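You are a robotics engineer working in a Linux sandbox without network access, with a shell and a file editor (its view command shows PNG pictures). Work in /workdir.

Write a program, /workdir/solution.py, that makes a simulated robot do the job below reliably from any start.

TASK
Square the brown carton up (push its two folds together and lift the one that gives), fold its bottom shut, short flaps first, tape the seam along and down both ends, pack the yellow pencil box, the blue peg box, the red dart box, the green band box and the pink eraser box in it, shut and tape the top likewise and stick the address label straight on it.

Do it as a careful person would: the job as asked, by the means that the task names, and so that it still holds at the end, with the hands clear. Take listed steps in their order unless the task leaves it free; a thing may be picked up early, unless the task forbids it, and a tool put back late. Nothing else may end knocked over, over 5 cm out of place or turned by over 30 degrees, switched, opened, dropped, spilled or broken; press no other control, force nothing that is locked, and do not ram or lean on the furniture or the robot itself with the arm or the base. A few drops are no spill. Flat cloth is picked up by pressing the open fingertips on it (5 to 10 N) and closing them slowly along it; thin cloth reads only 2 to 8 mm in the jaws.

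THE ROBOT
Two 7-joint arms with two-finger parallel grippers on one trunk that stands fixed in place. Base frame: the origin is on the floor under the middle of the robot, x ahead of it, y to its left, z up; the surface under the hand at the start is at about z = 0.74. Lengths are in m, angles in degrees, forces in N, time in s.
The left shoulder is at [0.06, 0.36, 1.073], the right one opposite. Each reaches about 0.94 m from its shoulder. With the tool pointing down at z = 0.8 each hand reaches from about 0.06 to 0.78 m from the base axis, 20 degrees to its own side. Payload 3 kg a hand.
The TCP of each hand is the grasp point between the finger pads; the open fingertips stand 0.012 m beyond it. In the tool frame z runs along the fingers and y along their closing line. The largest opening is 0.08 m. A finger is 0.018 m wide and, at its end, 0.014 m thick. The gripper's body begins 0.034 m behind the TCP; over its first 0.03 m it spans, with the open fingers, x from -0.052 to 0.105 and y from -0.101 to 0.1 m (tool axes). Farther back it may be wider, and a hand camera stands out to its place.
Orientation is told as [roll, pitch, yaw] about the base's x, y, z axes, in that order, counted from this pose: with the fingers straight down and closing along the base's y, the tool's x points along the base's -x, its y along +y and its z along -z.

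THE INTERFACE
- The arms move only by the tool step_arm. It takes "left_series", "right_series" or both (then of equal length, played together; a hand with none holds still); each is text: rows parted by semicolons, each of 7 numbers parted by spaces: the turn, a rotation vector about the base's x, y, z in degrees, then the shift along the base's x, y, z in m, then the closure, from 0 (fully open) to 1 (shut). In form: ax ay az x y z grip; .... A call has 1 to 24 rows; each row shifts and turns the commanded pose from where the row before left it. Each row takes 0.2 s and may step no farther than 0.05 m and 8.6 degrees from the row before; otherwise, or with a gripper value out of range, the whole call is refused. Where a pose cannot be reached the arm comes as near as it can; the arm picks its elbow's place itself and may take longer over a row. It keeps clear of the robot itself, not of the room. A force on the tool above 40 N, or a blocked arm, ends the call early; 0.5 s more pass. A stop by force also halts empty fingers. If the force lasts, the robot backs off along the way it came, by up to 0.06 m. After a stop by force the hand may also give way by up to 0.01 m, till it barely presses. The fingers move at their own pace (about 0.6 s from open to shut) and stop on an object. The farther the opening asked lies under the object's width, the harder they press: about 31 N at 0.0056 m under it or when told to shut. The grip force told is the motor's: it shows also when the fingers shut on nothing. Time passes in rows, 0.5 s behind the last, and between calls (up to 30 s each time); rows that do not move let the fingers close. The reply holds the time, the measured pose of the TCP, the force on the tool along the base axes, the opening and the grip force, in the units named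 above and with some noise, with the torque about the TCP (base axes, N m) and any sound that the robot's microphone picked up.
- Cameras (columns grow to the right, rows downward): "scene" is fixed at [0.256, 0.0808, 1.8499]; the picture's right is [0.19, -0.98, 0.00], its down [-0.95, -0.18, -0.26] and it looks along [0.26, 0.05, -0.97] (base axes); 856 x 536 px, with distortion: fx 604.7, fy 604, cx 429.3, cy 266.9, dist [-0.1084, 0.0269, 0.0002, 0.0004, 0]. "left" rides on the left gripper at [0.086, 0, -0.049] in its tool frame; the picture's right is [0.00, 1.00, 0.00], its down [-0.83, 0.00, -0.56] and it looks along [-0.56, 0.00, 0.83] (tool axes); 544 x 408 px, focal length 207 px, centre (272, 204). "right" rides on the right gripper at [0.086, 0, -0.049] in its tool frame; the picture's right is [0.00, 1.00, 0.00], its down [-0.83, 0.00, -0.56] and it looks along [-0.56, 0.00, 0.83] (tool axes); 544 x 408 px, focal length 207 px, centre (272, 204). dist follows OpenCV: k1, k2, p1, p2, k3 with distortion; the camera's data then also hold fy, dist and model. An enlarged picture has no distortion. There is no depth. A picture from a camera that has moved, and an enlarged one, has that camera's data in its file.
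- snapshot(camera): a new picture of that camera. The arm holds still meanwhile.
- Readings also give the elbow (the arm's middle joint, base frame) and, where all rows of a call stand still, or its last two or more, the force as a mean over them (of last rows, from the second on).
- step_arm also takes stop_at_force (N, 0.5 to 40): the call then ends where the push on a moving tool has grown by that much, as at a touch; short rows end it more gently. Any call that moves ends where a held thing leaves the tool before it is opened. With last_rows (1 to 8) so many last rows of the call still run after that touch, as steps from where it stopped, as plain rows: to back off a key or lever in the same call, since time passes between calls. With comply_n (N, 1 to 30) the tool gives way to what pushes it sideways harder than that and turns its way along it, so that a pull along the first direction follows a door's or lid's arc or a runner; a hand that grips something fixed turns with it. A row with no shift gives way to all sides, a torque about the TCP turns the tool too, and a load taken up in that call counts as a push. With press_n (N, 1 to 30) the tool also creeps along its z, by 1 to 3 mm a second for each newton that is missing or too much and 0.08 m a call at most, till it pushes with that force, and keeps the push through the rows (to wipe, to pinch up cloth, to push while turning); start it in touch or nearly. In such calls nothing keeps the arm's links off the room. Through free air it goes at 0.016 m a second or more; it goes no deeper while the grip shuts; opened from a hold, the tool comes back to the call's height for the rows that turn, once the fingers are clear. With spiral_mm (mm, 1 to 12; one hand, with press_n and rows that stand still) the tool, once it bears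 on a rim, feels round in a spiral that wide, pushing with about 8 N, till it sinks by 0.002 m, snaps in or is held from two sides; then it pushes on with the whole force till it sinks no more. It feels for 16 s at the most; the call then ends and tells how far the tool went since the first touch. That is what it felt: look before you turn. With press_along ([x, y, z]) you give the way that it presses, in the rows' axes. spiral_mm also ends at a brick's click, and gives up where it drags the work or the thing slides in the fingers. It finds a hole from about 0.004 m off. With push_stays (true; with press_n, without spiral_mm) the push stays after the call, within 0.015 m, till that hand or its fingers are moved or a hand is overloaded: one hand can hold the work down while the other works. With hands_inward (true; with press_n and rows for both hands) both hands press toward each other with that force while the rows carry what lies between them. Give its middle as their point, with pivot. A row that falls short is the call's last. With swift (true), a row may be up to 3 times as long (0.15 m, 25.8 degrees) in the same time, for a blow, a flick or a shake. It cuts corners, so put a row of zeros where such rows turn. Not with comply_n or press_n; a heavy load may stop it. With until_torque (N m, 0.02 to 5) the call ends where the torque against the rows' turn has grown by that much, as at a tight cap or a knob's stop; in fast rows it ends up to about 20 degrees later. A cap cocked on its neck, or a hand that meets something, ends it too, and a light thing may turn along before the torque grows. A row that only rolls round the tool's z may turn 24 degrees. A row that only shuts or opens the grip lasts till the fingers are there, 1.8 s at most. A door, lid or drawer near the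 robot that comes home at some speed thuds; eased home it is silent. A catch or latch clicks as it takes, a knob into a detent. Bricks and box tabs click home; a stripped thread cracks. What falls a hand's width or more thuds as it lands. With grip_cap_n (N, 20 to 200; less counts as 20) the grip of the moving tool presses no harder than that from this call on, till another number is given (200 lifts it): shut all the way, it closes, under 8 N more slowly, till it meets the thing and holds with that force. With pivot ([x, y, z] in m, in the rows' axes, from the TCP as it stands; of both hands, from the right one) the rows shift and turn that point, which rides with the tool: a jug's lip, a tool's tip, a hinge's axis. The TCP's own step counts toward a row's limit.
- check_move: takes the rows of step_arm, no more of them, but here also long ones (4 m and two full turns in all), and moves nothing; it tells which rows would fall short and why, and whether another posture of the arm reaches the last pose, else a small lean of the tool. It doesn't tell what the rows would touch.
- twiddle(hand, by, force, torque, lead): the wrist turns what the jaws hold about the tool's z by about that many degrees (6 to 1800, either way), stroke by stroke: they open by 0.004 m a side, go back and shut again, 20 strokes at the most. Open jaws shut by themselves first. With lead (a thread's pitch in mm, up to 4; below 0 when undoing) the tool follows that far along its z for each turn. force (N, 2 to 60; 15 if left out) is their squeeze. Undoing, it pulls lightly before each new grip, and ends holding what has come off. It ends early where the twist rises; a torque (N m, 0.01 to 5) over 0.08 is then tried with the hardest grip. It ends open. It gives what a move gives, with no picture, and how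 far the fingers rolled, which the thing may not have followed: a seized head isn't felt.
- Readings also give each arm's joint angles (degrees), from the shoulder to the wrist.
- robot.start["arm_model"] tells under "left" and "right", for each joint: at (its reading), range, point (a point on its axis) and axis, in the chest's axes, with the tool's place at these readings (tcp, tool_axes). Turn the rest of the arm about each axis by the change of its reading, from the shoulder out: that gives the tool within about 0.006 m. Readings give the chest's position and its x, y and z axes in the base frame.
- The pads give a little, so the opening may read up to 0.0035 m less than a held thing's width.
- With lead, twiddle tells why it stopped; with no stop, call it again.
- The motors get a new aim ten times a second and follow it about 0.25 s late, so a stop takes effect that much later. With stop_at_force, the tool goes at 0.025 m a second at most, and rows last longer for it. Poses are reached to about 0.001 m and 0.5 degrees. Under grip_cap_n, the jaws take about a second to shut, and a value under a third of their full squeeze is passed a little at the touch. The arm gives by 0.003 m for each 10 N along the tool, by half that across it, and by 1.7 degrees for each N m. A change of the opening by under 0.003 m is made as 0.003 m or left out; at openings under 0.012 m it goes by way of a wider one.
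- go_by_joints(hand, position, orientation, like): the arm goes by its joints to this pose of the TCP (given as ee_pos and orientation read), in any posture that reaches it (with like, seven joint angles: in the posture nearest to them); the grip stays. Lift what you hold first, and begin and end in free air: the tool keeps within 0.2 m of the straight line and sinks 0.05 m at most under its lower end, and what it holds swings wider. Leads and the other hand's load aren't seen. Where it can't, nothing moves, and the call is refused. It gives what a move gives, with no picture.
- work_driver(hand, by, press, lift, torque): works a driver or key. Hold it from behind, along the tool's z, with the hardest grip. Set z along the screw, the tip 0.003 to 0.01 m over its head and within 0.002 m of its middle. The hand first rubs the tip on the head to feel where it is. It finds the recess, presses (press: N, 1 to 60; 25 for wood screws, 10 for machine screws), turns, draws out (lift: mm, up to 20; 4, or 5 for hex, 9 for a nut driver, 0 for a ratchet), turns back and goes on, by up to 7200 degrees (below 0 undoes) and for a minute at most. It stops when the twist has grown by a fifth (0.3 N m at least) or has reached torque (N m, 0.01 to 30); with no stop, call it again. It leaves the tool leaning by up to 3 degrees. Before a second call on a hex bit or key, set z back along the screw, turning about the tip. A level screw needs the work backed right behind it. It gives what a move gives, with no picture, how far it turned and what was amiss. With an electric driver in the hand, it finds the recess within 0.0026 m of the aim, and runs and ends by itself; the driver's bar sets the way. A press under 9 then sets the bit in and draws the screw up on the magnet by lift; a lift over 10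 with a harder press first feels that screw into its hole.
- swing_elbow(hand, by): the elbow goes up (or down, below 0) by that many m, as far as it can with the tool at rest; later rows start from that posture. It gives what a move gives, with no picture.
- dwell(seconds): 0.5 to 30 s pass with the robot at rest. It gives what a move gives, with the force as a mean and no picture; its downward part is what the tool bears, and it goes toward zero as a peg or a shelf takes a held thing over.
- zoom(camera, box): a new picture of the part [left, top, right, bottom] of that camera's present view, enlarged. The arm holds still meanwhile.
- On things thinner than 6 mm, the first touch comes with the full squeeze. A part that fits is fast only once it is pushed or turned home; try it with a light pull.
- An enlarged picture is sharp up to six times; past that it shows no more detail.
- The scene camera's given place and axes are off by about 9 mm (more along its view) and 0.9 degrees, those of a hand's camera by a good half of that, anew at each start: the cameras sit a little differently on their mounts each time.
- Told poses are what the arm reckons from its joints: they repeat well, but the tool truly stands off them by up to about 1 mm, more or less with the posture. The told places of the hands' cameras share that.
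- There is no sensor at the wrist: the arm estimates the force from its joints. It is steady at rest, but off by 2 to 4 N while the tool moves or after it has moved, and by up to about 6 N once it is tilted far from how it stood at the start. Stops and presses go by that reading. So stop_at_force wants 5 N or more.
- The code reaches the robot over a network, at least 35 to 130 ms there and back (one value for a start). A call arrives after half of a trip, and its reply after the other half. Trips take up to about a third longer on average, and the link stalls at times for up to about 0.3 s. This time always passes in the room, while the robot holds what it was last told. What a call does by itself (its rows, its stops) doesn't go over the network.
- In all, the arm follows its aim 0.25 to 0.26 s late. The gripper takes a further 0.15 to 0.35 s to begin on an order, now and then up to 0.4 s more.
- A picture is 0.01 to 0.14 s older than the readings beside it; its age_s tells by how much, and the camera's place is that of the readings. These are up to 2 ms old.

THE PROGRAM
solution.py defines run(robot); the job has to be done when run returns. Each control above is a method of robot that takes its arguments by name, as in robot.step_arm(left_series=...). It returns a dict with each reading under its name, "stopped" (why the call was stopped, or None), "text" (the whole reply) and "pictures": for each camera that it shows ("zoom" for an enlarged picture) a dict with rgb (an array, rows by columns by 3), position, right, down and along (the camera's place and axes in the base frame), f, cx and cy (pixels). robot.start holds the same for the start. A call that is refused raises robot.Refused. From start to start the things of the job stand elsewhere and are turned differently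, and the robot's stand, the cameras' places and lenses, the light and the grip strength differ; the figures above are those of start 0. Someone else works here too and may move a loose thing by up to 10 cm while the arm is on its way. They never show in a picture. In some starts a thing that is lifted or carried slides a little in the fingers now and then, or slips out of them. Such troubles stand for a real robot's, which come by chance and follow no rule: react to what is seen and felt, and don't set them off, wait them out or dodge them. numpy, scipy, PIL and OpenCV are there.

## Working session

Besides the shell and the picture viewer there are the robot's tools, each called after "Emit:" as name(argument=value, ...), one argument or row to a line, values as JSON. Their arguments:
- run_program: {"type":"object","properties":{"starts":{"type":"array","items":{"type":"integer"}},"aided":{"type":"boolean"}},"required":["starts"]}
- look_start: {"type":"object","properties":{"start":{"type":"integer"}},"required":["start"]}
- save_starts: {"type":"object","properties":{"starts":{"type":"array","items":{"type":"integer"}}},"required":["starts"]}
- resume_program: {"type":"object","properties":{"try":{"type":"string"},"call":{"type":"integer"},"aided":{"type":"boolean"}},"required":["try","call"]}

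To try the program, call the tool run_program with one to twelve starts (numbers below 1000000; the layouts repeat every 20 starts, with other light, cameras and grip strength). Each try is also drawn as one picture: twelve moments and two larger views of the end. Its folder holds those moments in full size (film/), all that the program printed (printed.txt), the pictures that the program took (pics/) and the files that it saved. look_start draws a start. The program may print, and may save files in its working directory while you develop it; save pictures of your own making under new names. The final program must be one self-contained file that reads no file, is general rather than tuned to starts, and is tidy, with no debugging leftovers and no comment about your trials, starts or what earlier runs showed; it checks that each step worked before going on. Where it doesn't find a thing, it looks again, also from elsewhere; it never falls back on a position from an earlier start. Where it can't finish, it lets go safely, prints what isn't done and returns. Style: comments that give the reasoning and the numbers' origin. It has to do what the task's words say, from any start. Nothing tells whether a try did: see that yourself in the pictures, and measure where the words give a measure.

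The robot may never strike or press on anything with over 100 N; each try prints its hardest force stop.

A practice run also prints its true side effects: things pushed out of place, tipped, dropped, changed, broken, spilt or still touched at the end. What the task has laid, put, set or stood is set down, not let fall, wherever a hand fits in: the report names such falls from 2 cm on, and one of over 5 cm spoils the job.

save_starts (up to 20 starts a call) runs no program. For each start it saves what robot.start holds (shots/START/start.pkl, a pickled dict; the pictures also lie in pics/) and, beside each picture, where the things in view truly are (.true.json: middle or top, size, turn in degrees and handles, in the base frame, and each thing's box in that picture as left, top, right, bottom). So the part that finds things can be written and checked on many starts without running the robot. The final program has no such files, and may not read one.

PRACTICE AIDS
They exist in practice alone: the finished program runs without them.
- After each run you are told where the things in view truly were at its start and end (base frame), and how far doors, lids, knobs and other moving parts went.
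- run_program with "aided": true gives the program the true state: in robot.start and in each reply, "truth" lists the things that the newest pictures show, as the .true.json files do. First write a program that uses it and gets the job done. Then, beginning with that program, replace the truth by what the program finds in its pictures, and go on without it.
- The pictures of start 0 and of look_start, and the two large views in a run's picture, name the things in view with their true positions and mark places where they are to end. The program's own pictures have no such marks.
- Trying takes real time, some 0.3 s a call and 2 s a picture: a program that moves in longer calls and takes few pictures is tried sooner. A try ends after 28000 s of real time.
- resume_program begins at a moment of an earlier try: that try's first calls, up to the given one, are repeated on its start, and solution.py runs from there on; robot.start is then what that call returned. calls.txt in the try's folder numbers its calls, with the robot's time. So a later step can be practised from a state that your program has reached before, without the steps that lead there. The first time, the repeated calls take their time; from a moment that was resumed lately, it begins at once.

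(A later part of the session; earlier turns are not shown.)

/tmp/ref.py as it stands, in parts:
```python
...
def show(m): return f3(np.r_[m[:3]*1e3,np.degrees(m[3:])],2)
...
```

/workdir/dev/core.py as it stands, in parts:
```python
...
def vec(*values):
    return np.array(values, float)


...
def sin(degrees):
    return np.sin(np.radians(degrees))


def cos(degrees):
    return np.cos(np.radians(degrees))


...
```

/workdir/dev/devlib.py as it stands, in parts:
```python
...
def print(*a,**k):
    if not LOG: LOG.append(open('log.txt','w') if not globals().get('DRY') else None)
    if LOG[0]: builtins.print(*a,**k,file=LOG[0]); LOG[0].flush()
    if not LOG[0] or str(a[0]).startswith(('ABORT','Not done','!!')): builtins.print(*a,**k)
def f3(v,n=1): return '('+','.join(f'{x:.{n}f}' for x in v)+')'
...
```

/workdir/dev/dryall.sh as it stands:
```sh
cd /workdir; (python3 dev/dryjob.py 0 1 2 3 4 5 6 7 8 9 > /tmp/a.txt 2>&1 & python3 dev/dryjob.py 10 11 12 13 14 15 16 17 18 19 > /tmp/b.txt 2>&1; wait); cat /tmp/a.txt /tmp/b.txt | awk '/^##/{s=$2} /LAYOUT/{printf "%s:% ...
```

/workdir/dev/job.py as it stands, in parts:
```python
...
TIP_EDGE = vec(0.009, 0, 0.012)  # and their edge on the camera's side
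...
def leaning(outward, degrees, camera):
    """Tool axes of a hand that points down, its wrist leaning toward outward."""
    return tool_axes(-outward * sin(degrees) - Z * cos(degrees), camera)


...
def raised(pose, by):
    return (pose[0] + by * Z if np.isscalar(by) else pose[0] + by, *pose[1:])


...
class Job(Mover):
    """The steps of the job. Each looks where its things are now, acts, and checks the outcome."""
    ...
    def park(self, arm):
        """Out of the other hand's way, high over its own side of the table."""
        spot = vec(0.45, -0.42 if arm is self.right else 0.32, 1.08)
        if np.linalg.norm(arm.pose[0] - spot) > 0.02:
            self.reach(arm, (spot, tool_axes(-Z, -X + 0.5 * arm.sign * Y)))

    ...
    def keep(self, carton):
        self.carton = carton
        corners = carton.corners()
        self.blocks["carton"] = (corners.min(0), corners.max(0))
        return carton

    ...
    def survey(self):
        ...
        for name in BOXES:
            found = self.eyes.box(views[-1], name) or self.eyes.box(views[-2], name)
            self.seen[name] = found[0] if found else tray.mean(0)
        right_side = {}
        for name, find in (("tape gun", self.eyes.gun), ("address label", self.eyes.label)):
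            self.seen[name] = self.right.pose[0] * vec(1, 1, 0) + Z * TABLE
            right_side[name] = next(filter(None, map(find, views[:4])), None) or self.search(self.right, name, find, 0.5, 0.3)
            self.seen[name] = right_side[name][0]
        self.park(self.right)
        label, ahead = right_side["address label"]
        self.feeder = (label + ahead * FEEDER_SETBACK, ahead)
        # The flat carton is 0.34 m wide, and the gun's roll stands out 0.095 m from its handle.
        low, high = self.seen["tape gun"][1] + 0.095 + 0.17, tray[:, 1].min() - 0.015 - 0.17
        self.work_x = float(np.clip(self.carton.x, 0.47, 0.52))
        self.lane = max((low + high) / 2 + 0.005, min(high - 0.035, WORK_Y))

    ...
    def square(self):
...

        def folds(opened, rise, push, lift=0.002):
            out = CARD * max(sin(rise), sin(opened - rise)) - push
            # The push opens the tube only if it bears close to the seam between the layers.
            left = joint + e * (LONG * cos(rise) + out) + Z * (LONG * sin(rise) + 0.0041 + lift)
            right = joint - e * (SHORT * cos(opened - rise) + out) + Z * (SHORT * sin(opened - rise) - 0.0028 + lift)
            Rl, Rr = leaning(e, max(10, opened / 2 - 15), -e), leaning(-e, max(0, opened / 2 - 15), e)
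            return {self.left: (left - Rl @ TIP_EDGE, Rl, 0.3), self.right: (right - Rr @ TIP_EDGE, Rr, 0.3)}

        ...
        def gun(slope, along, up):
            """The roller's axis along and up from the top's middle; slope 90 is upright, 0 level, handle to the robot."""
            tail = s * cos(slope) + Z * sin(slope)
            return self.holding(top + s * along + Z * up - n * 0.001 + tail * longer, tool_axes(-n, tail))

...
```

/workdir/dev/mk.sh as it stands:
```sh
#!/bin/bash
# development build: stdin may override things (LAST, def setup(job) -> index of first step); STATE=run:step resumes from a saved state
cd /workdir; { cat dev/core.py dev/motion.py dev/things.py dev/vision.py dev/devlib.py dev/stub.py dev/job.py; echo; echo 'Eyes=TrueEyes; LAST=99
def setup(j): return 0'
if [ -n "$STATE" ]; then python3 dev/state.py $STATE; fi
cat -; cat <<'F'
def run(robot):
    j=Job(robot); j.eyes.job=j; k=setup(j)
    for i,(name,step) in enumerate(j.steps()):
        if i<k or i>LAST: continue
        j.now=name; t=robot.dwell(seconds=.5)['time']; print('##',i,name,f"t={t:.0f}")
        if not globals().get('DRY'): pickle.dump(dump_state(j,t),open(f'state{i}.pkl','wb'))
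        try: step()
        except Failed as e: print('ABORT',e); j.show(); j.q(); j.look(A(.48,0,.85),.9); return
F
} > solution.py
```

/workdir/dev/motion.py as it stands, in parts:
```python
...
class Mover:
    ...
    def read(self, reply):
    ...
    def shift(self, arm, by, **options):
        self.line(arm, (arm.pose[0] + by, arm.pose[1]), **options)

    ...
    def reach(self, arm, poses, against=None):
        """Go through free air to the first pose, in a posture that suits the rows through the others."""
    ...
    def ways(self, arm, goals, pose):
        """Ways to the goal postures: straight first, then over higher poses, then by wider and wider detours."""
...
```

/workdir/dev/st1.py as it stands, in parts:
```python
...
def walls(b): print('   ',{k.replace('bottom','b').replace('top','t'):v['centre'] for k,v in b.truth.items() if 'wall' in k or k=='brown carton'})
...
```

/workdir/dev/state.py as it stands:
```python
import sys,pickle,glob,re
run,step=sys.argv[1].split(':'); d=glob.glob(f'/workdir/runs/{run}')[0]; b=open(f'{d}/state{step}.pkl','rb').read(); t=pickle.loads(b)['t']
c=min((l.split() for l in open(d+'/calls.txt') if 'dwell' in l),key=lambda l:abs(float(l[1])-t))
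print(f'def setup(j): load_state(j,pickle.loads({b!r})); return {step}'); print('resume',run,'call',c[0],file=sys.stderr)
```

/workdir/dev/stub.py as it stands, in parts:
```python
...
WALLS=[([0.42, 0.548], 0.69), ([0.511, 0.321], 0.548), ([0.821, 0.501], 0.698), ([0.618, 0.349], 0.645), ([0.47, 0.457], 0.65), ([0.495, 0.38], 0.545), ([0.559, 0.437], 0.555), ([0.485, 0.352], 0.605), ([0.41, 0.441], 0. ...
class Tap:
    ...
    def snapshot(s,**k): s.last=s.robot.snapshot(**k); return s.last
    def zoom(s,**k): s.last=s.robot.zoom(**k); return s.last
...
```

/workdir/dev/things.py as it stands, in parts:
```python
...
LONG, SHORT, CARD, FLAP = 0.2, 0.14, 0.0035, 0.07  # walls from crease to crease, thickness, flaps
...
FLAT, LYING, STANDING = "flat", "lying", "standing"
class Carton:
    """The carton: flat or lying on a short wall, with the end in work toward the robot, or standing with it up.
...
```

```bash
cd /workdir; python3 - <<'E'
p='dev/job.py'; s=open(p).read()
def rep(a,b,n=1):
    global s
    assert s.count(a)==n,(a,s.count(a)); s=s.replace(a,b)
a=s.index("        def folds(opened, rise, push"); b=s.index("        self.park(self.right)\n        if abs(self.see_carton")
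s=s[:a]+'''        def folds(opened, rise, push, lift=0.002, slide=0.0):
            out, foot = CARD * max(sin(rise), sin(opened - rise)) - push, joint + e * slide
            # The push opens the tube only if it bears close to the seam between the layers.
            left = foot + e * (LONG * cos(rise) + out) + Z * (LONG * sin(rise) + 0.0041 + lift)
            right = foot - e * (SHORT * cos(opened - rise) + out) + Z * (SHORT * sin(opened - rise) - 0.0028 + lift)
            # The hands lean out so far that their cameras stay clear of the upper walls.
            Rl, Rr = leaning(e, max(10, min(rise, opened / 2) - 15), -e), leaning(-e, np.clip(rise - 15, 0, 56), e)
            left, right = self.tweak(opened, left, right)  # DEV
            return {self.left: (left - Rl @ TIP_EDGE, Rl, 0.3), self.right: (right - Rr @ TIP_EDGE, Rr, 0.3)}

        def through(*states, step=0.015):
            self.rows({arm: [state[arm] for state in states] for arm in self.arms}, step=step)

        diamond = [folds(a, a / 2, 0) for a in np.linspace(32, 143, 26)[1:]]
        # As the tube springs back it is led over onto its short wall, and to the left, away from the gun.
        back = [folds(135 - 42 * f, 68 + 10 * f, 0, slide=0.09 * f) for f in np.linspace(0, 1, 9)]
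        for arm in self.arms:
            self.reach(arm, [state[arm] for state in [folds(2, 0, -0.008, 0.08), folds(2, 0, 0, 0)] + diamond[::6] + back[::4]])
        through(folds(2, 0, -0.008, 0.012), step=0.04)
        through(folds(2, 0, -0.008, 0), step=0.006)
        through(folds(2, 0, 0.01, 0), step=0.006)  # the arms give: about 24 N
        self.show("push")  # DEV
        through(folds(10, 8, 0.01, 0), step=0.01)
        through(folds(16, 14, 0.002, 0), folds(24, 16, 0.001), folds(32, 18, 0), step=0.01)
        self.show("32")  # DEV
        through(*diamond)
        self.show("143")  # DEV
        through(*back)
        self.show("back")  # DEV
        self.shift(self.right, -e * 0.035, step=0.004)
        self.shift(self.left, e * 0.035, step=0.006)
        self.rows({arm: raised(arm.pose, Z * 0.14 * (arm is self.right) - arm.sign * e * 0.05) for arm in self.arms})
        self.keep(Carton(*(joint + e * 0.033)[:2], flat.yaw, 10, LYING))
'''+s[b:]
open(p,'w').write(s)
p='dev/devlib.py'; s=open(p).read()
s+="Mover.tweak=lambda s,o,l,r:(l,r)\n"
open(p,'w').write(s)
E
dev/mk.sh </dev/null;  bash dev/dryall.sh | grep -v '^13:'
cat > /tmp/sq.py <<'E'
LAST=1
import os
def state(j):
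    r=j.robot.zoom(camera='left',box=[0,0,544,408]); T={t['name'].replace('brown carton ',''):t for t in r.get('truth',[])}
    r=j.robot.snapshot(camera='right'); T.update({t['name'].replace('brown carton ',''):t for t in r.get('truth',[])})
    return T
def probe(j,tag):
    r=j.robot.snapshot(camera='scene'); T={t['name'].replace('brown carton ',''):t for t in r.get('truth',[])}
    w=[t['now'] for k,t in T.items() if k in('left wall','right wall')]+[180-t['now'] for k,t in T.items() if k=='back wall']
    B=next((T[k]['centre'] for k in('back top flap','back bottom flap','back wall') if k in T),None); L=next((T[k]['centre'] for k in('left top flap','left bottom flap','left wall') if k in T),None)
    o=''
    if w and B and L:
        B,L=np.array(B[1:]),np.array(L[1:]); a=w[0]
        def f(r): u=vec(cos(r),sin(r)); v=vec(-cos(a-r),sin(a-r)); return (B+vec(u[1],-u[0])*.00175-u*.1-v*.14), (L-vec(v[1],-v[0])*.00175-u*.2-v*.07),u,v
        r=min(np.arange(0,100,.1),key=lambda r:np.linalg.norm(f(r)[0]-f(r)[1])); J,_,u,v=f(r)
        tl,tr=[(m.measured[0]+m.measured[1]@TIP_EDGE)[1:] for m in j.arms]
        o=f'open {a:.0f} rise {r:.0f} joint {f3((J-(0,.74))*1e3,0)} tipL {f3((tl-J-u*.2)*1e3,0)} tipR {f3((tr-J-v*.14)*1e3,0)}'
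    print(tag,o,'F',*[f3(m.force[1:],0) for m in j.arms],*j.sounds); j.sounds.clear()
_rows=Job.rows
def rows(j,ways,**k):
    w=ways.get(j.left)
    if isinstance(w,list) and len(w) in(25,9):
        c=(0,4,9,13,15,16,17,18,19,20,22,25) if len(w)==25 else (0,3,6,9)
        for a,b in zip(c,c[1:]):
            _rows(j,{arm:v[a:b] for arm,v in ways.items()},**k); probe(j,f'{32+b*4.44:.0f}' if len(w)==25 else f'back{b}')
    else: _rows(j,ways,**k)
Job.rows=rows
def setup(j):
    T=j.eyes.known; i=int(np.argmin([np.linalg.norm(np.array(a[0])-T['yellow pencil box']['centre'][:2]) for a in WALLS])); V={7:(0,0),18:(-.008,-.005),4:(-.008,.004),5:(0,.005)}[i]; print('variant',V,os.getcwd())
    Job.tweak=lambda s,o,l,r:(l+Z*V[0]*np.clip((o-28)/25,0,1),r+Z*V[1]*np.clip((o-28)/25,0,1))
    return 0
E
dev/mk.sh < /tmp/sq.py
```

```text
0:7/569 1:7/586 
2:5/570 3:5/589 4:7/591 5:7/611 
6:7/585 7:7/586 8:7/573 9:6/584 10:7/605 
11:6/596 
12:7/589 
14:7/589 15:6/574 
16:6/579 17:7/593 18:5/582 
19:5/582 
```

Emit:
run_program(
  starts=[7,18,4,5],
  aided=true,
)

```text
start 7: the program ran to its end; ended at 123 s after 72 calls; force stops 0; side effects: none; picture: runs/083_start7/film.png
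truly, at the start (base frame, m): brown carton middle [0.45, 0.091, 0.742], turned -80.0 degrees; yellow pencil box middle [0.485, 0.352, 0.754], turned 102.0 degrees; brown carton inside top [0.411, 0.084, 0.813], turned -80.0 degrees; blue peg box middle [0.569, 0.367, 0.76], turned 102.0 degrees; red dart box middle [0.652, 0.388, 0.755], turned 102.0 degrees; green band box middle [0.497, 0.466, 0.761], turned 102.0 degrees; pink eraser box middle [0.594, 0.487, 0.757], turned 102.0 degrees; address label middle [0.543, -0.426, 0.815], turned -89.0 degrees; carton leaflet middle [0.808, 0.023, 0.873], turned -90.0 degrees; brown carton back top flap middle [0.554, -0.034, 0.751], turned to 0.0 degrees (shut 90.0, open 0.0); grey stock tray middle [0.559, 0.416, 0.746], turned 102.0 degrees; brown carton front top flap middle [0.531, 0.104, 0.742], turned to 0.0 degrees (shut 90.0, open 0.0); brown carton left top flap middle [0.522, 0.133, 0.748], turned to 0.0 degrees (shut 90.0, open 0.0); brown carton back wall middle [0.474, -0.047, 0.751], turned to 178.0 degrees (shut 90.0, open 0.0); brown carton left wall middle [0.445, 0.121, 0.748], turned to 2.0 degrees (shut 90.0, open 0.0); brown carton back bottom flap middle [0.394, -0.061, 0.751], turned to 0.0 degrees (shut 90.0, open 0.0)
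truly, at the end (base frame, m): brown carton middle [0.468, 0.139, 0.838], turned -89.0 degrees; yellow pencil box middle [0.485, 0.352, 0.754], turned 102.0 degrees; brown carton inside top [0.429, 0.07, 0.861], turned -89.0 degrees; blue peg box middle [0.569, 0.367, 0.76], turned 102.0 degrees; red dart box middle [0.652, 0.388, 0.755], turned 102.0 degrees; green band box middle [0.497, 0.466, 0.761], turned 102.0 degrees; pink eraser box middle [0.594, 0.487, 0.757], turned 102.0 degrees; address label middle [0.543, -0.426, 0.815], turned -89.0 degrees; brown carton left bottom flap middle [0.391, 0.097, 0.935], turned to 0.0 degrees (shut 90.0, open 0.0); brown carton left wall middle [0.468, 0.099, 0.935], turned to 71.4 degrees (shut 90.0, open 0.0); brown carton back bottom flap middle [0.389, -0.006, 0.839], turned to 0.1 degrees (shut 90.0, open 0.0); brown carton front bottom flap middle [0.386, 0.137, 0.838], turned to 0.1 degrees (shut 90.0, open 0.0); brown carton back wall middle [0.47, -0.005, 0.839], turned to 108.6 degrees (shut 90.0, open 0.0); brown carton left top flap middle [0.546, 0.1, 0.935], turned to 0.0 degrees (shut 90.0, open 0.0); label feeder middle [0.569, -0.426, 0.777], turned -89.0 degrees; brown carton right bottom flap middle [0.392, 0.034, 0.742], turned to 0.2 degrees (shut 90.0, open 0.0)
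truly, parts that move: brown carton back top flap turns from 90 (shut) to 0 (open) degrees: 0 at the start, 0 to 0 on the way, 0 at the end; brown carton front top flap turns from 90 (shut) to 0 (open) degrees: 0 at the start, 0 to 0.1 on the way, 0.1 at the end; brown carton left top flap turns from 90 (shut) to 0 (open) degrees: 0 at the start, 0 to 0 on the way, 0 at the end; brown carton back wall turns from 90 (shut) to 0 (open) degrees: 178 at the start, 45 to 178 on the way, 108.6 at the end; brown carton left wall turns from 90 (shut) to 0 (open) degrees: 2 at the start, 2 to 135 on the way, 71.4 at the end; brown carton back bottom flap turns from 90 (shut) to 0 (open) degrees: 0 at the start, 0 to 0.1 on the way, 0.1 at the end; brown carton front bottom flap turns from 90 (shut) to 0 (open) degrees: 0 at the start, 0 to 0.1 on the way, 0.1 at the end; brown carton left bottom flap turns from 90 (shut) to 0 (open) degrees: 0 at the start, 0 to 0 on the way, 0 at the end

start 18: the program ran to its end; ended at 123 s after 80 calls; force stops 0; side effects: none; picture: runs/083_start18/film.png
truly, at the start (base frame, m): brown carton middle [0.463, -0.007, 0.742], turned -121.0 degrees; yellow pencil box middle [0.343, 0.403, 0.754], turned 8.0 degrees; brown carton inside top [0.429, 0.014, 0.813], turned -121.0 degrees; blue peg box middle [0.351, 0.319, 0.76], turned 8.0 degrees; red dart box middle [0.365, 0.235, 0.755], turned 8.0 degrees; green band box middle [0.456, 0.383, 0.761], turned 8.0 degrees; pink eraser box middle [0.469, 0.284, 0.757], turned 8.0 degrees; address label middle [0.469, -0.471, 0.815], turned -83.0 degrees; grey stock tray middle [0.401, 0.325, 0.746], turned 8.0 degrees; carton leaflet middle [0.79, 0.03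, 0.873], turned -89.0 degrees; brown carton left top flap middle [0.545, -0.02, 0.748], turned to 0.0 degrees (shut 90.0, open 0.0); brown carton front top flap middle [0.533, -0.048, 0.742], turned to 0.0 degrees (shut 90.0, open 0.0); brown carton back top flap middle [0.462, -0.168, 0.751], turned to 0.0 degrees (shut 90.0, open 0.0); brown carton left wall middle [0.479, 0.019, 0.748], turned to 2.0 degrees (shut 90.0, open 0.0); red tape gun middle [0.469, -0.3, 0.769], turned -1.0 degrees; brown carton right top flap middle [0.443, -0.192, 0.744], turned to -0.0 degrees (shut 90.0, open 0.0)
truly, at the end (base frame, m): brown carton middle [0.47, 0.047, 0.837], turned -91.0 degrees; yellow pencil box middle [0.343, 0.403, 0.754], turned 8.0 degrees; brown carton inside top [0.429, -0.02, 0.861], turned -91.0 degrees; blue peg box middle [0.351, 0.319, 0.76], turned 8.0 degrees; red dart box middle [0.365, 0.235, 0.755], turned 8.0 degrees; green band box middle [0.456, 0.383, 0.761], turned 8.0 degrees; pink eraser box middle [0.469, 0.284, 0.757], turned 8.0 degrees; address label middle [0.469, -0.471, 0.815], turned -83.0 degrees; brown carton left bottom flap middle [0.392, 0.01, 0.934], turned to 0.0 degrees (shut 90.0, open 0.0); brown carton left wall middle [0.469, 0.008, 0.934], turned to 70.7 degrees (shut 90.0, open 0.0); brown carton front bottom flap middle [0.389, 0.048, 0.837], turned to 0.1 degrees (shut 90.0, open 0.0); brown carton back bottom flap middle [0.386, -0.095, 0.839], turned to 0.0 degrees (shut 90.0, open 0.0); brown carton left top flap middle [0.547, 0.006, 0.934], turned to 0.0 degrees (shut 90.0, open 0.0); brown carton back wall middle [0.467, -0.097, 0.839], turned to 109.3 degrees (shut 90.0, open 0.0); label feeder middle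 [0.495, -0.468, 0.777], turned -83.0 degrees; brown carton right bottom flap middle [0.39, -0.056, 0.742], turned to 0.0 degrees (shut 90.0, open 0.0)
truly, parts that move: brown carton left top flap turns from 90 (shut) to 0 (open) degrees: 0 at the start, 0 to 0 on the way, 0 at the end; brown carton front top flap turns from 90 (shut) to 0 (open) degrees: 0 at the start, 0 to 0.1 on the way, 0.1 at the end; brown carton back top flap turns from 90 (shut) to 0 (open) degrees: 0 at the start, 0 to 0 on the way, -0 at the end; brown carton left wall turns from 90 (shut) to 0 (open) degrees: 2 at the start, 2 to 135 on the way, 70.7 at the end; brown carton right top flap turns from 90 (shut) to 0 (open) degrees: -0 at the start, -0 to -0 on the way, -0 at the end; brown carton back wall turns from 90 (shut) to 0 (open) degrees: 178 at the start, 45 to 178 on the way, 109.3 at the end; brown carton right wall turns from 90 (shut) to 0 (open) degrees: 2 at the start, 2 to 135 on the way, 87.7 at the end; brown carton back bottom flap turns from 90 (shut) to 0 (open) degrees: 0 at the start, 0 to 0 on the way, 0 at the end

start 4: the program ran to its end; ended at 114 s after 71 calls; force stops 0; side effects: none; picture: runs/083_start4/film.png
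truly, at the start (base frame, m): brown carton middle [0.434, 0.097, 0.742], turned -90.0 degrees; yellow pencil box middle [0.47, 0.457, 0.754], turned 65.0 degrees; brown carton inside top [0.394, 0.097, 0.813], turned -90.0 degrees; blue peg box middle [0.546, 0.418, 0.76], turned 65.0 degrees; red dart box middle [0.624, 0.385, 0.755], turned 65.0 degrees; green band box middle [0.548, 0.541, 0.761], turned 65.0 degrees; pink eraser box middle [0.638, 0.499, 0.757], turned 65.0 degrees; address label middle [0.487, -0.437, 0.815], turned -61.0 degrees; brown carton back top flap middle [0.515, -0.043, 0.751], turned to 0.0 degrees (shut 90.0, open 0.0); brown carton front top flap middle [0.515, 0.097, 0.742], turned to 0.0 degrees (shut 90.0, open 0.0); brown carton left top flap middle [0.511, 0.127, 0.748], turned to 0.0 degrees (shut 90.0, open 0.0); brown carton right top flap middle [0.511, -0.073, 0.744], turned to -0.0 degrees (shut 90.0, open 0.0); brown carton back wall middle [0.434, -0.043, 0.751], turned to 178.0 degrees (shut 90.0, open 0.0); brown carton left wall middle [0.434, 0.127, 0.748], turned to 2.0 degrees (shut 90.0, open 0.0); carton leaflet middle [0.81, 0.031, 0.873], turned -83.0 degrees; brown carton right wall middle [0.434, -0.073, 0.744], turned to 2.0 degrees (shut 90.0, open 0.0)
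truly, at the end (base frame, m): brown carton middle [0.47, 0.177, 0.837], turned -90.0 degrees; yellow pencil box middle [0.47, 0.457, 0.754], turned 65.0 degrees; brown carton inside top [0.431, 0.109, 0.861], turned -90.0 degrees; blue peg box middle [0.546, 0.418, 0.76], turned 65.0 degrees; red dart box middle [0.624, 0.385, 0.755], turned 65.0 degrees; green band box middle [0.548, 0.541, 0.761], turned 65.0 degrees; pink eraser box middle [0.638, 0.499, 0.757], turned 65.0 degrees; address label middle [0.487, -0.437, 0.815], turned -61.0 degrees; brown carton left bottom flap middle [0.393, 0.138, 0.934], turned to 0.0 degrees (shut 90.0, open 0.0); brown carton left wall middle [0.471, 0.138, 0.934], turned to 70.7 degrees (shut 90.0, open 0.0); brown carton back bottom flap middle [0.39, 0.033, 0.839], turned to 0.0 degrees (shut 90.0, open 0.0); brown carton front bottom flap middle [0.389, 0.177, 0.837], turned to 0.1 degrees (shut 90.0, open 0.0); brown carton back wall middle [0.471, 0.034, 0.839], turned to 109.3 degrees (shut 90.0, open 0.0); brown carton left top flap middle [0.548, 0.139, 0.934], turned to 0.0 degrees (shut 90.0, open 0.0); label feeder middle [0.51, -0.424, 0.777], turned -61.0 degrees; brown carton right bottom flap middle [0.394, 0.072, 0.742], turned to 0.2 degrees (shut 90.0, open 0.0)
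truly, parts that move: brown carton back top flap turns from 90 (shut) to 0 (open) degrees: 0 at the start, 0 to 0 on the way, 0 at the end; brown carton front top flap turns from 90 (shut) to 0 (open) degrees: 0 at the start, 0 to 0.1 on the way, 0 at the end; brown carton left top flap turns from 90 (shut) to 0 (open) degrees: 0 at the start, 0 to 0 on the way, 0 at the end; brown carton right top flap turns from 90 (shut) to 0 (open) degrees: -0 at the start, -0 to -0 on the way, -0 at the end; brown carton back wall turns from 90 (shut) to 0 (open) degrees: 178 at the start, 45 to 178 on the way, 109.3 at the end; brown carton left wall turns from 90 (shut) to 0 (open) degrees: 2 at the start, 2 to 135 on the way, 70.7 at the end; brown carton right wall turns from 90 (shut) to 0 (open) degrees: 2 at the start, 2 to 135 on the way, 70.7 at the end; brown carton back bottom flap turns from 90 (shut) to 0 (open) degrees: 0 at the start, 0 to 0 on the way, 0 at the end

start 5: the program ran to its end; ended at 112 s after 72 calls; force stops 0; side effects: none; picture: runs/083_start5/film.png
truly, at the start (base frame, m): brown carton middle [0.428, 0.02, 0.742], turned -90.0 degrees; yellow pencil box middle [0.495, 0.38, 0.754], turned 58.0 degrees; brown carton inside top [0.388, 0.02, 0.813], turned -90.0 degrees; blue peg box middle [0.566, 0.333, 0.76], turned 58.0 degrees; red dart box middle [0.639, 0.29, 0.755], turned 58.0 degrees; green band box middle [0.582, 0.454, 0.761], turned 58.0 degrees; pink eraser box middle [0.667, 0.401, 0.757], turned 58.0 degrees; address label middle [0.472, -0.485, 0.815], turned -90.0 degrees; brown carton back top flap middle [0.509, -0.12, 0.751], turned to 0.0 degrees (shut 90.0, open 0.0); brown carton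 back wall middle [0.428, -0.12, 0.751], turned to 178.0 degrees (shut 90.0, open 0.0); brown carton right top flap middle [0.505, -0.15, 0.744], turned to -0.0 degrees (shut 90.0, open 0.0); brown carton front top flap middle [0.509, 0.02, 0.742], turned to 0.0 degrees (shut 90.0, open 0.0); brown carton right wall middle [0.428, -0.15, 0.744], turned to 2.0 degrees (shut 90.0, open 0.0); brown carton left top flap middle [0.505, 0.05, 0.748], turned to 0.0 degrees (shut 90.0, open 0.0); brown carton left wall middle [0.428, 0.05, 0.748], turned to 2.0 degrees (shut 90.0, open 0.0); brown carton back bottom flap middle [0.347, -0.12, 0.751], turned to 0.0 degrees (shut 90.0, open 0.0)
truly, at the end (base frame, m): brown carton middle [0.468, 0.078, 0.839], turned -90.0 degrees; yellow pencil box middle [0.495, 0.38, 0.754], turned 58.0 degrees; brown carton inside top [0.429, 0.009, 0.859], turned -90.0 degrees; blue peg box middle [0.566, 0.333, 0.76], turned 58.0 degrees; red dart box middle [0.639, 0.29, 0.755], turned 58.0 degrees; green band box middle [0.582, 0.454, 0.761], turned 58.0 degrees; pink eraser box middle [0.667, 0.401, 0.757], turned 58.0 degrees; address label middle [0.472, -0.485, 0.815], turned -90.0 degrees; brown carton left bottom flap middle [0.391, 0.033, 0.938], turned to 0.0 degrees (shut 90.0, open 0.0); brown carton left wall middle [0.468, 0.033, 0.938], turned to 73.9 degrees (shut 90.0, open 0.0); brown carton back bottom flap middle [0.387, -0.066, 0.84], turned to 0.0 degrees (shut 90.0, open 0.0); brown carton front bottom flap middle [0.387, 0.077, 0.839], turned to 0.1 degrees (shut 90.0, open 0.0); brown carton left top flap middle [0.546, 0.034, 0.938], turned to 0.0 degrees (shut 90.0, open 0.0); brown carton back wall middle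 [0.468, -0.066, 0.84], turned to 106.1 degrees (shut 90.0, open 0.0); label feeder middle [0.498, -0.485, 0.777], turned -90.0 degrees; brown carton right bottom flap middle [0.391, -0.022, 0.742], turned to 0.1 degrees (shut 90.0, open 0.0)
truly, parts that move: brown carton back top flap turns from 90 (shut) to 0 (open) degrees: 0 at the start, 0 to 0 on the way, 0 at the end; brown carton back wall turns from 90 (shut) to 0 (open) degrees: 178 at the start, 45 to 178 on the way, 106.1 at the end; brown carton right top flap turns from 90 (shut) to 0 (open) degrees: -0 at the start, -0 to -0 on the way, -0 at the end; brown carton front top flap turns from 90 (shut) to 0 (open) degrees: 0 at the start, 0 to 0.1 on the way, 0.1 at the end; brown carton right wall turns from 90 (shut) to 0 (open) degrees: 2 at the start, 2 to 135 on the way, 73.9 at the end; brown carton left top flap turns from 90 (shut) to 0 (open) degrees: 0 at the start, 0 to 0 on the way, 0 at the end; brown carton left wall turns from 90 (shut) to 0 (open) degrees: 2 at the start, 2 to 135 on the way, 73.9 at the end; brown carton back bottom flap turns from 90 (shut) to 0 (open) degrees: 0 at the start, 0 to 0 on the way, 0 at the end
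```

```bash
cd /workdir; for d in runs/083*; do echo == $d; grep -v '!way' $d/log.txt | sed -n '1p;/^\[32/,$p' | grep -v '^\[' | cut -c1-150; done
```

```text
== runs/083_start18
variant (-0.008, -0.005) /workdir/runs/083_start18
50 open 44 rise 23 joint (-49,7) tipL (0,-1) tipR (1,-6) F (5,-1) (-5,-1)
72 open 69 rise 35 joint (-51,3) tipL (2,-1) tipR (2,-5) F (3,0) (-4,-0)
90 open 87 rise 44 joint (-52,3) tipL (2,-1) tipR (3,-6) F (3,-2) (-3,-0)
99 open 95 rise 48 joint (-53,2) tipL (2,0) tipR (3,-6) F (3,-1) (-4,-2)
103 open 100 rise 51 joint (-45,3) tipL (-4,-3) tipR (-3,-6) F (3,-1) (-3,-1)
107 open 102 rise 49 joint (-59,10) tipL (-1,-0) tipR (8,-15) F (2,-1) (-3,-2)
112 open 100 rise 37 joint (-93,44) tipL (-0,-1) tipR (27,-57) F (4,-0) (-4,-1)
116 open 111 rise 52 joint (-63,13) tipL (-1,-1) tipR (8,-20) F (4,-0) (-3,-3)
121 open 118 rise 58 joint (-53,2) tipL (1,0) tipR (1,-7) F (3,1) (-2,-2)
130 open 128 rise 64 joint (-49,2) tipL (-0,-1) tipR (-1,-7) F (4,1) (-3,0)
143 open 135 rise 72 joint (-37,2) tipL (-0,-1) tipR (-4,-2) F (16,7) (-17,-7)
back3 open 122 rise 68 joint (-30,2) tipL (0,-1) tipR (1,-8) F (1,0) (-2,0)
back6 open 104 rise 70 joint (-2,3) tipL (1,-0) tipR (7,-8) F (1,0) (-3,-1)
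back9 open 88 rise 72 joint (24,5) tipL (0,-1) tipR (12,-12) F (1,1) (-2,0)
   carton (0.468,-0.024) d(-3,-7) yaw -1.1 skew 19.3 (1,1,0,1) q0.78 err (-0.6,1.1) 0.1 0.0 
== runs/083_start4
variant (-0.008, 0.004) /workdir/runs/083_start4
50 open 44 rise 21 joint (60,13) tipL (-1,-1) tipR (-1,-7) F (3,-2) (-2,-1)
72 open 70 rise 33 joint (57,7) tipL (-0,0) tipR (0,-6) F (2,-1) (-2,-1)
90 open 88 rise 42 joint (57,7) tipL (-1,0) tipR (-0,-5) F (0,-2) (0,1)
99 open 96 rise 46 joint (54,7) tipL (-0,1) tipR (1,-6) F (-1,-1) (0,2)
103 open 102 rise 48 joint (55,6) tipL (-1,0) tipR (-0,-6) F (-0,-1) (0,-0)
107 open 98 rise 37 joint (22,39) tipL (0,1) tipR (22,-44) F (0,-1) (-1,2)
112 open 100 rise 33 joint (8,56) tipL (-0,-1) tipR (25,-66) F (0,-1) (-1,-0)
116 open 114 rise 53 joint (49,10) tipL (-0,0) tipR (2,-10) F (-1,-2) (-0,2)
121 open 119 rise 58 joint (57,2) tipL (0,1) tipR (-0,1) F (-1,-2) (-0,1)
130 open 128 rise 63 joint (57,2) tipL (-0,1) tipR (-2,1) F (-1,-2) (-1,3)
143 open 135 rise 68 joint (62,3) tipL (0,2) tipR (-1,1) F (15,6) (-16,-5)
back3 open 123 rise 68 joint (76,1) tipL (1,1) tipR (-1,0) F (-0,-1) (-1,5)
back6 open 106 rise 71 joint (112,2) tipL (-0,1) tipR (-1,0) F (-1,1) (-5,6)
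back9 open 90 rise 74 joint (143,3) tipL (-2,1) tipR (-1,-1) F (1,5) (-7,7)
   carton (0.473,0.104) d(4,11) yaw -0.2 skew 19.4 (-0,1,-0,1) q0.63 err (1.8,-1.0) -0.7 0.1 
== runs/083_start5
variant (0, 0.005) /workdir/runs/083_start5
50 open 47 rise 23 joint (-28,13) tipL (1,-1) tipR (-0,-7) F (4,-1) (-4,-3)
72 open 70 rise 35 joint (-29,11) tipL (1,-1) tipR (-0,-7) F (3,-1) (-3,-2)
90 open 88 rise 43 joint (-30,12) tipL (1,-0) tipR (-0,-7) F (5,0) (-2,-2)
99 open 97 rise 48 joint (-28,11) tipL (1,-2) tipR (-1,-5) F (3,0) (-2,-3)
103 open 101 rise 50 joint (-30,11) tipL (1,-1) tipR (0,-6) F (3,-0) (-2,-3)
107 open 98 rise 40 joint (-60,41) tipL (1,-2) tipR (22,-42) F (3,-0) (-2,-3)
112 open 101 rise 37 joint (-74,54) tipL (1,-1) tipR (25,-60) F (3,1) (-2,-3)
116 open 114 rise 58 joint (-25,7) tipL (1,-1) tipR (-1,0) F (4,-1) (-2,-3)
121 open 119 rise 61 joint (-24,7) tipL (1,-1) tipR (-2,1) F (4,-1) (-2,-3)
130 open 128 rise 66 joint (-23,6) tipL (1,-1) tipR (-2,1) F (3,-2) (-2,-3)
143 open 135 rise 72 joint (-17,9) tipL (2,0) tipR (-2,1) F (18,7) (-17,-9)
back3 open 123 rise 70 joint (-3,6) tipL (2,0) tipR (-2,0) F (3,-2) (-1,-0)
back6 open 107 rise 73 joint (28,7) tipL (1,1) tipR (-1,-1) F (1,0) (-0,-2)
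back9 open 87 rise 72 joint (58,3) tipL (-12,10) tipR (-1,-0) F (2,2) (-4,1)
   carton (0.467,0.008) d(-3,3) yaw 0.7 skew 15.0 (3,-0,1,2) q0.71 err (-1.3,2.0) 0.5 -0.9 
== runs/083_start7
variant (0, 0) /workdir/runs/083_start7
50 open 45 rise 23 joint (19,12) tipL (3,0) tipR (3,-7) F (6,-2) (-3,-0)
72 open 69 rise 35 joint (20,9) tipL (2,0) tipR (2,-6) F (4,-0) (-3,-0)
90 open 87 rise 44 joint (21,7) tipL (2,0) tipR (2,-5) F (2,-1) (-2,2)
99 open 96 rise 49 joint (21,7) tipL (2,0) tipR (2,-5) F (4,0) (-2,0)
103 open 100 rise 51 joint (22,7) tipL (2,0) tipR (2,-4) F (3,1) (-2,1)
107 open 104 rise 53 joint (20,8) tipL (2,1) tipR (2,-6) F (5,1) (-2,0)
112 open 100 rise 40 joint (-16,45) tipL (-0,-0) tipR (26,-52) F (4,0) (-2,-2)
116 open 112 rise 54 joint (12,15) tipL (0,-0) tipR (6,-17) F (3,-0) (-2,-0)
121 open 118 rise 62 joint (30,3) tipL (-1,1) tipR (-3,1) F (3,-0) (-3,1)
130 open 127 rise 66 joint (31,4) tipL (-0,0) tipR (-3,0) F (4,0) (-2,0)
143 open 135 rise 74 joint (41,5) tipL (-0,1) tipR (-4,2) F (16,7) (-14,-6)
back3 open 122 rise 72 joint (51,4) tipL (0,1) tipR (-3,1) F (2,-0) (-2,1)
back6 open 106 rise 74 joint (82,4) tipL (-1,2) tipR (-3,1) F (2,0) (-2,1)
back9 open 86 rise 73 joint (108,3) tipL (-9,9) tipR (-1,0) F (3,4) (-5,5)
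   carton (0.468,0.064) d(-1,10) yaw 1.2 skew 17.2 (-1,1,0,-1) q0.71 err (-1.2,-2.7) 0.3 -1.4 
```

```bash
cd /workdir; ls runs/083_start7/pics | grep scene | grep png | tr '\n' ' '; python3 - <<'E'
import glob,cv2,numpy as np
fs=sorted(f for f in glob.glob('/workdir/runs/083_start4/pics/*scene*.png') if '000_' not in f)
print(len(fs)); im=cv2.imread(fs[5]); cv2.imwrite('/tmp/a.png',im)
fs=sorted(f for f in glob.glob('/workdir/runs/083_start7/pics/*scene*.png') if '000_' not in f)
ims=[cv2.resize(cv2.imread(f)[150:430,260:660],None,fx=1.1,fy=1.1) for f in fs[4:10]]
cv2.imwrite('/workdir/pics/m.png',np.vstack([np.hstack(ims[:3]),np.hstack(ims[3:])]))
E
```

```text
000_scene.png 051_scene.png 053_scene.png 055_scene.png 057_scene.png 059_scene.png 061_scene.png 063_scene.png 065_scene.png 067_scene.png 069_scene.png 071_scene.png 073_scene.png 075_scene.png 077_scene.png 14
```

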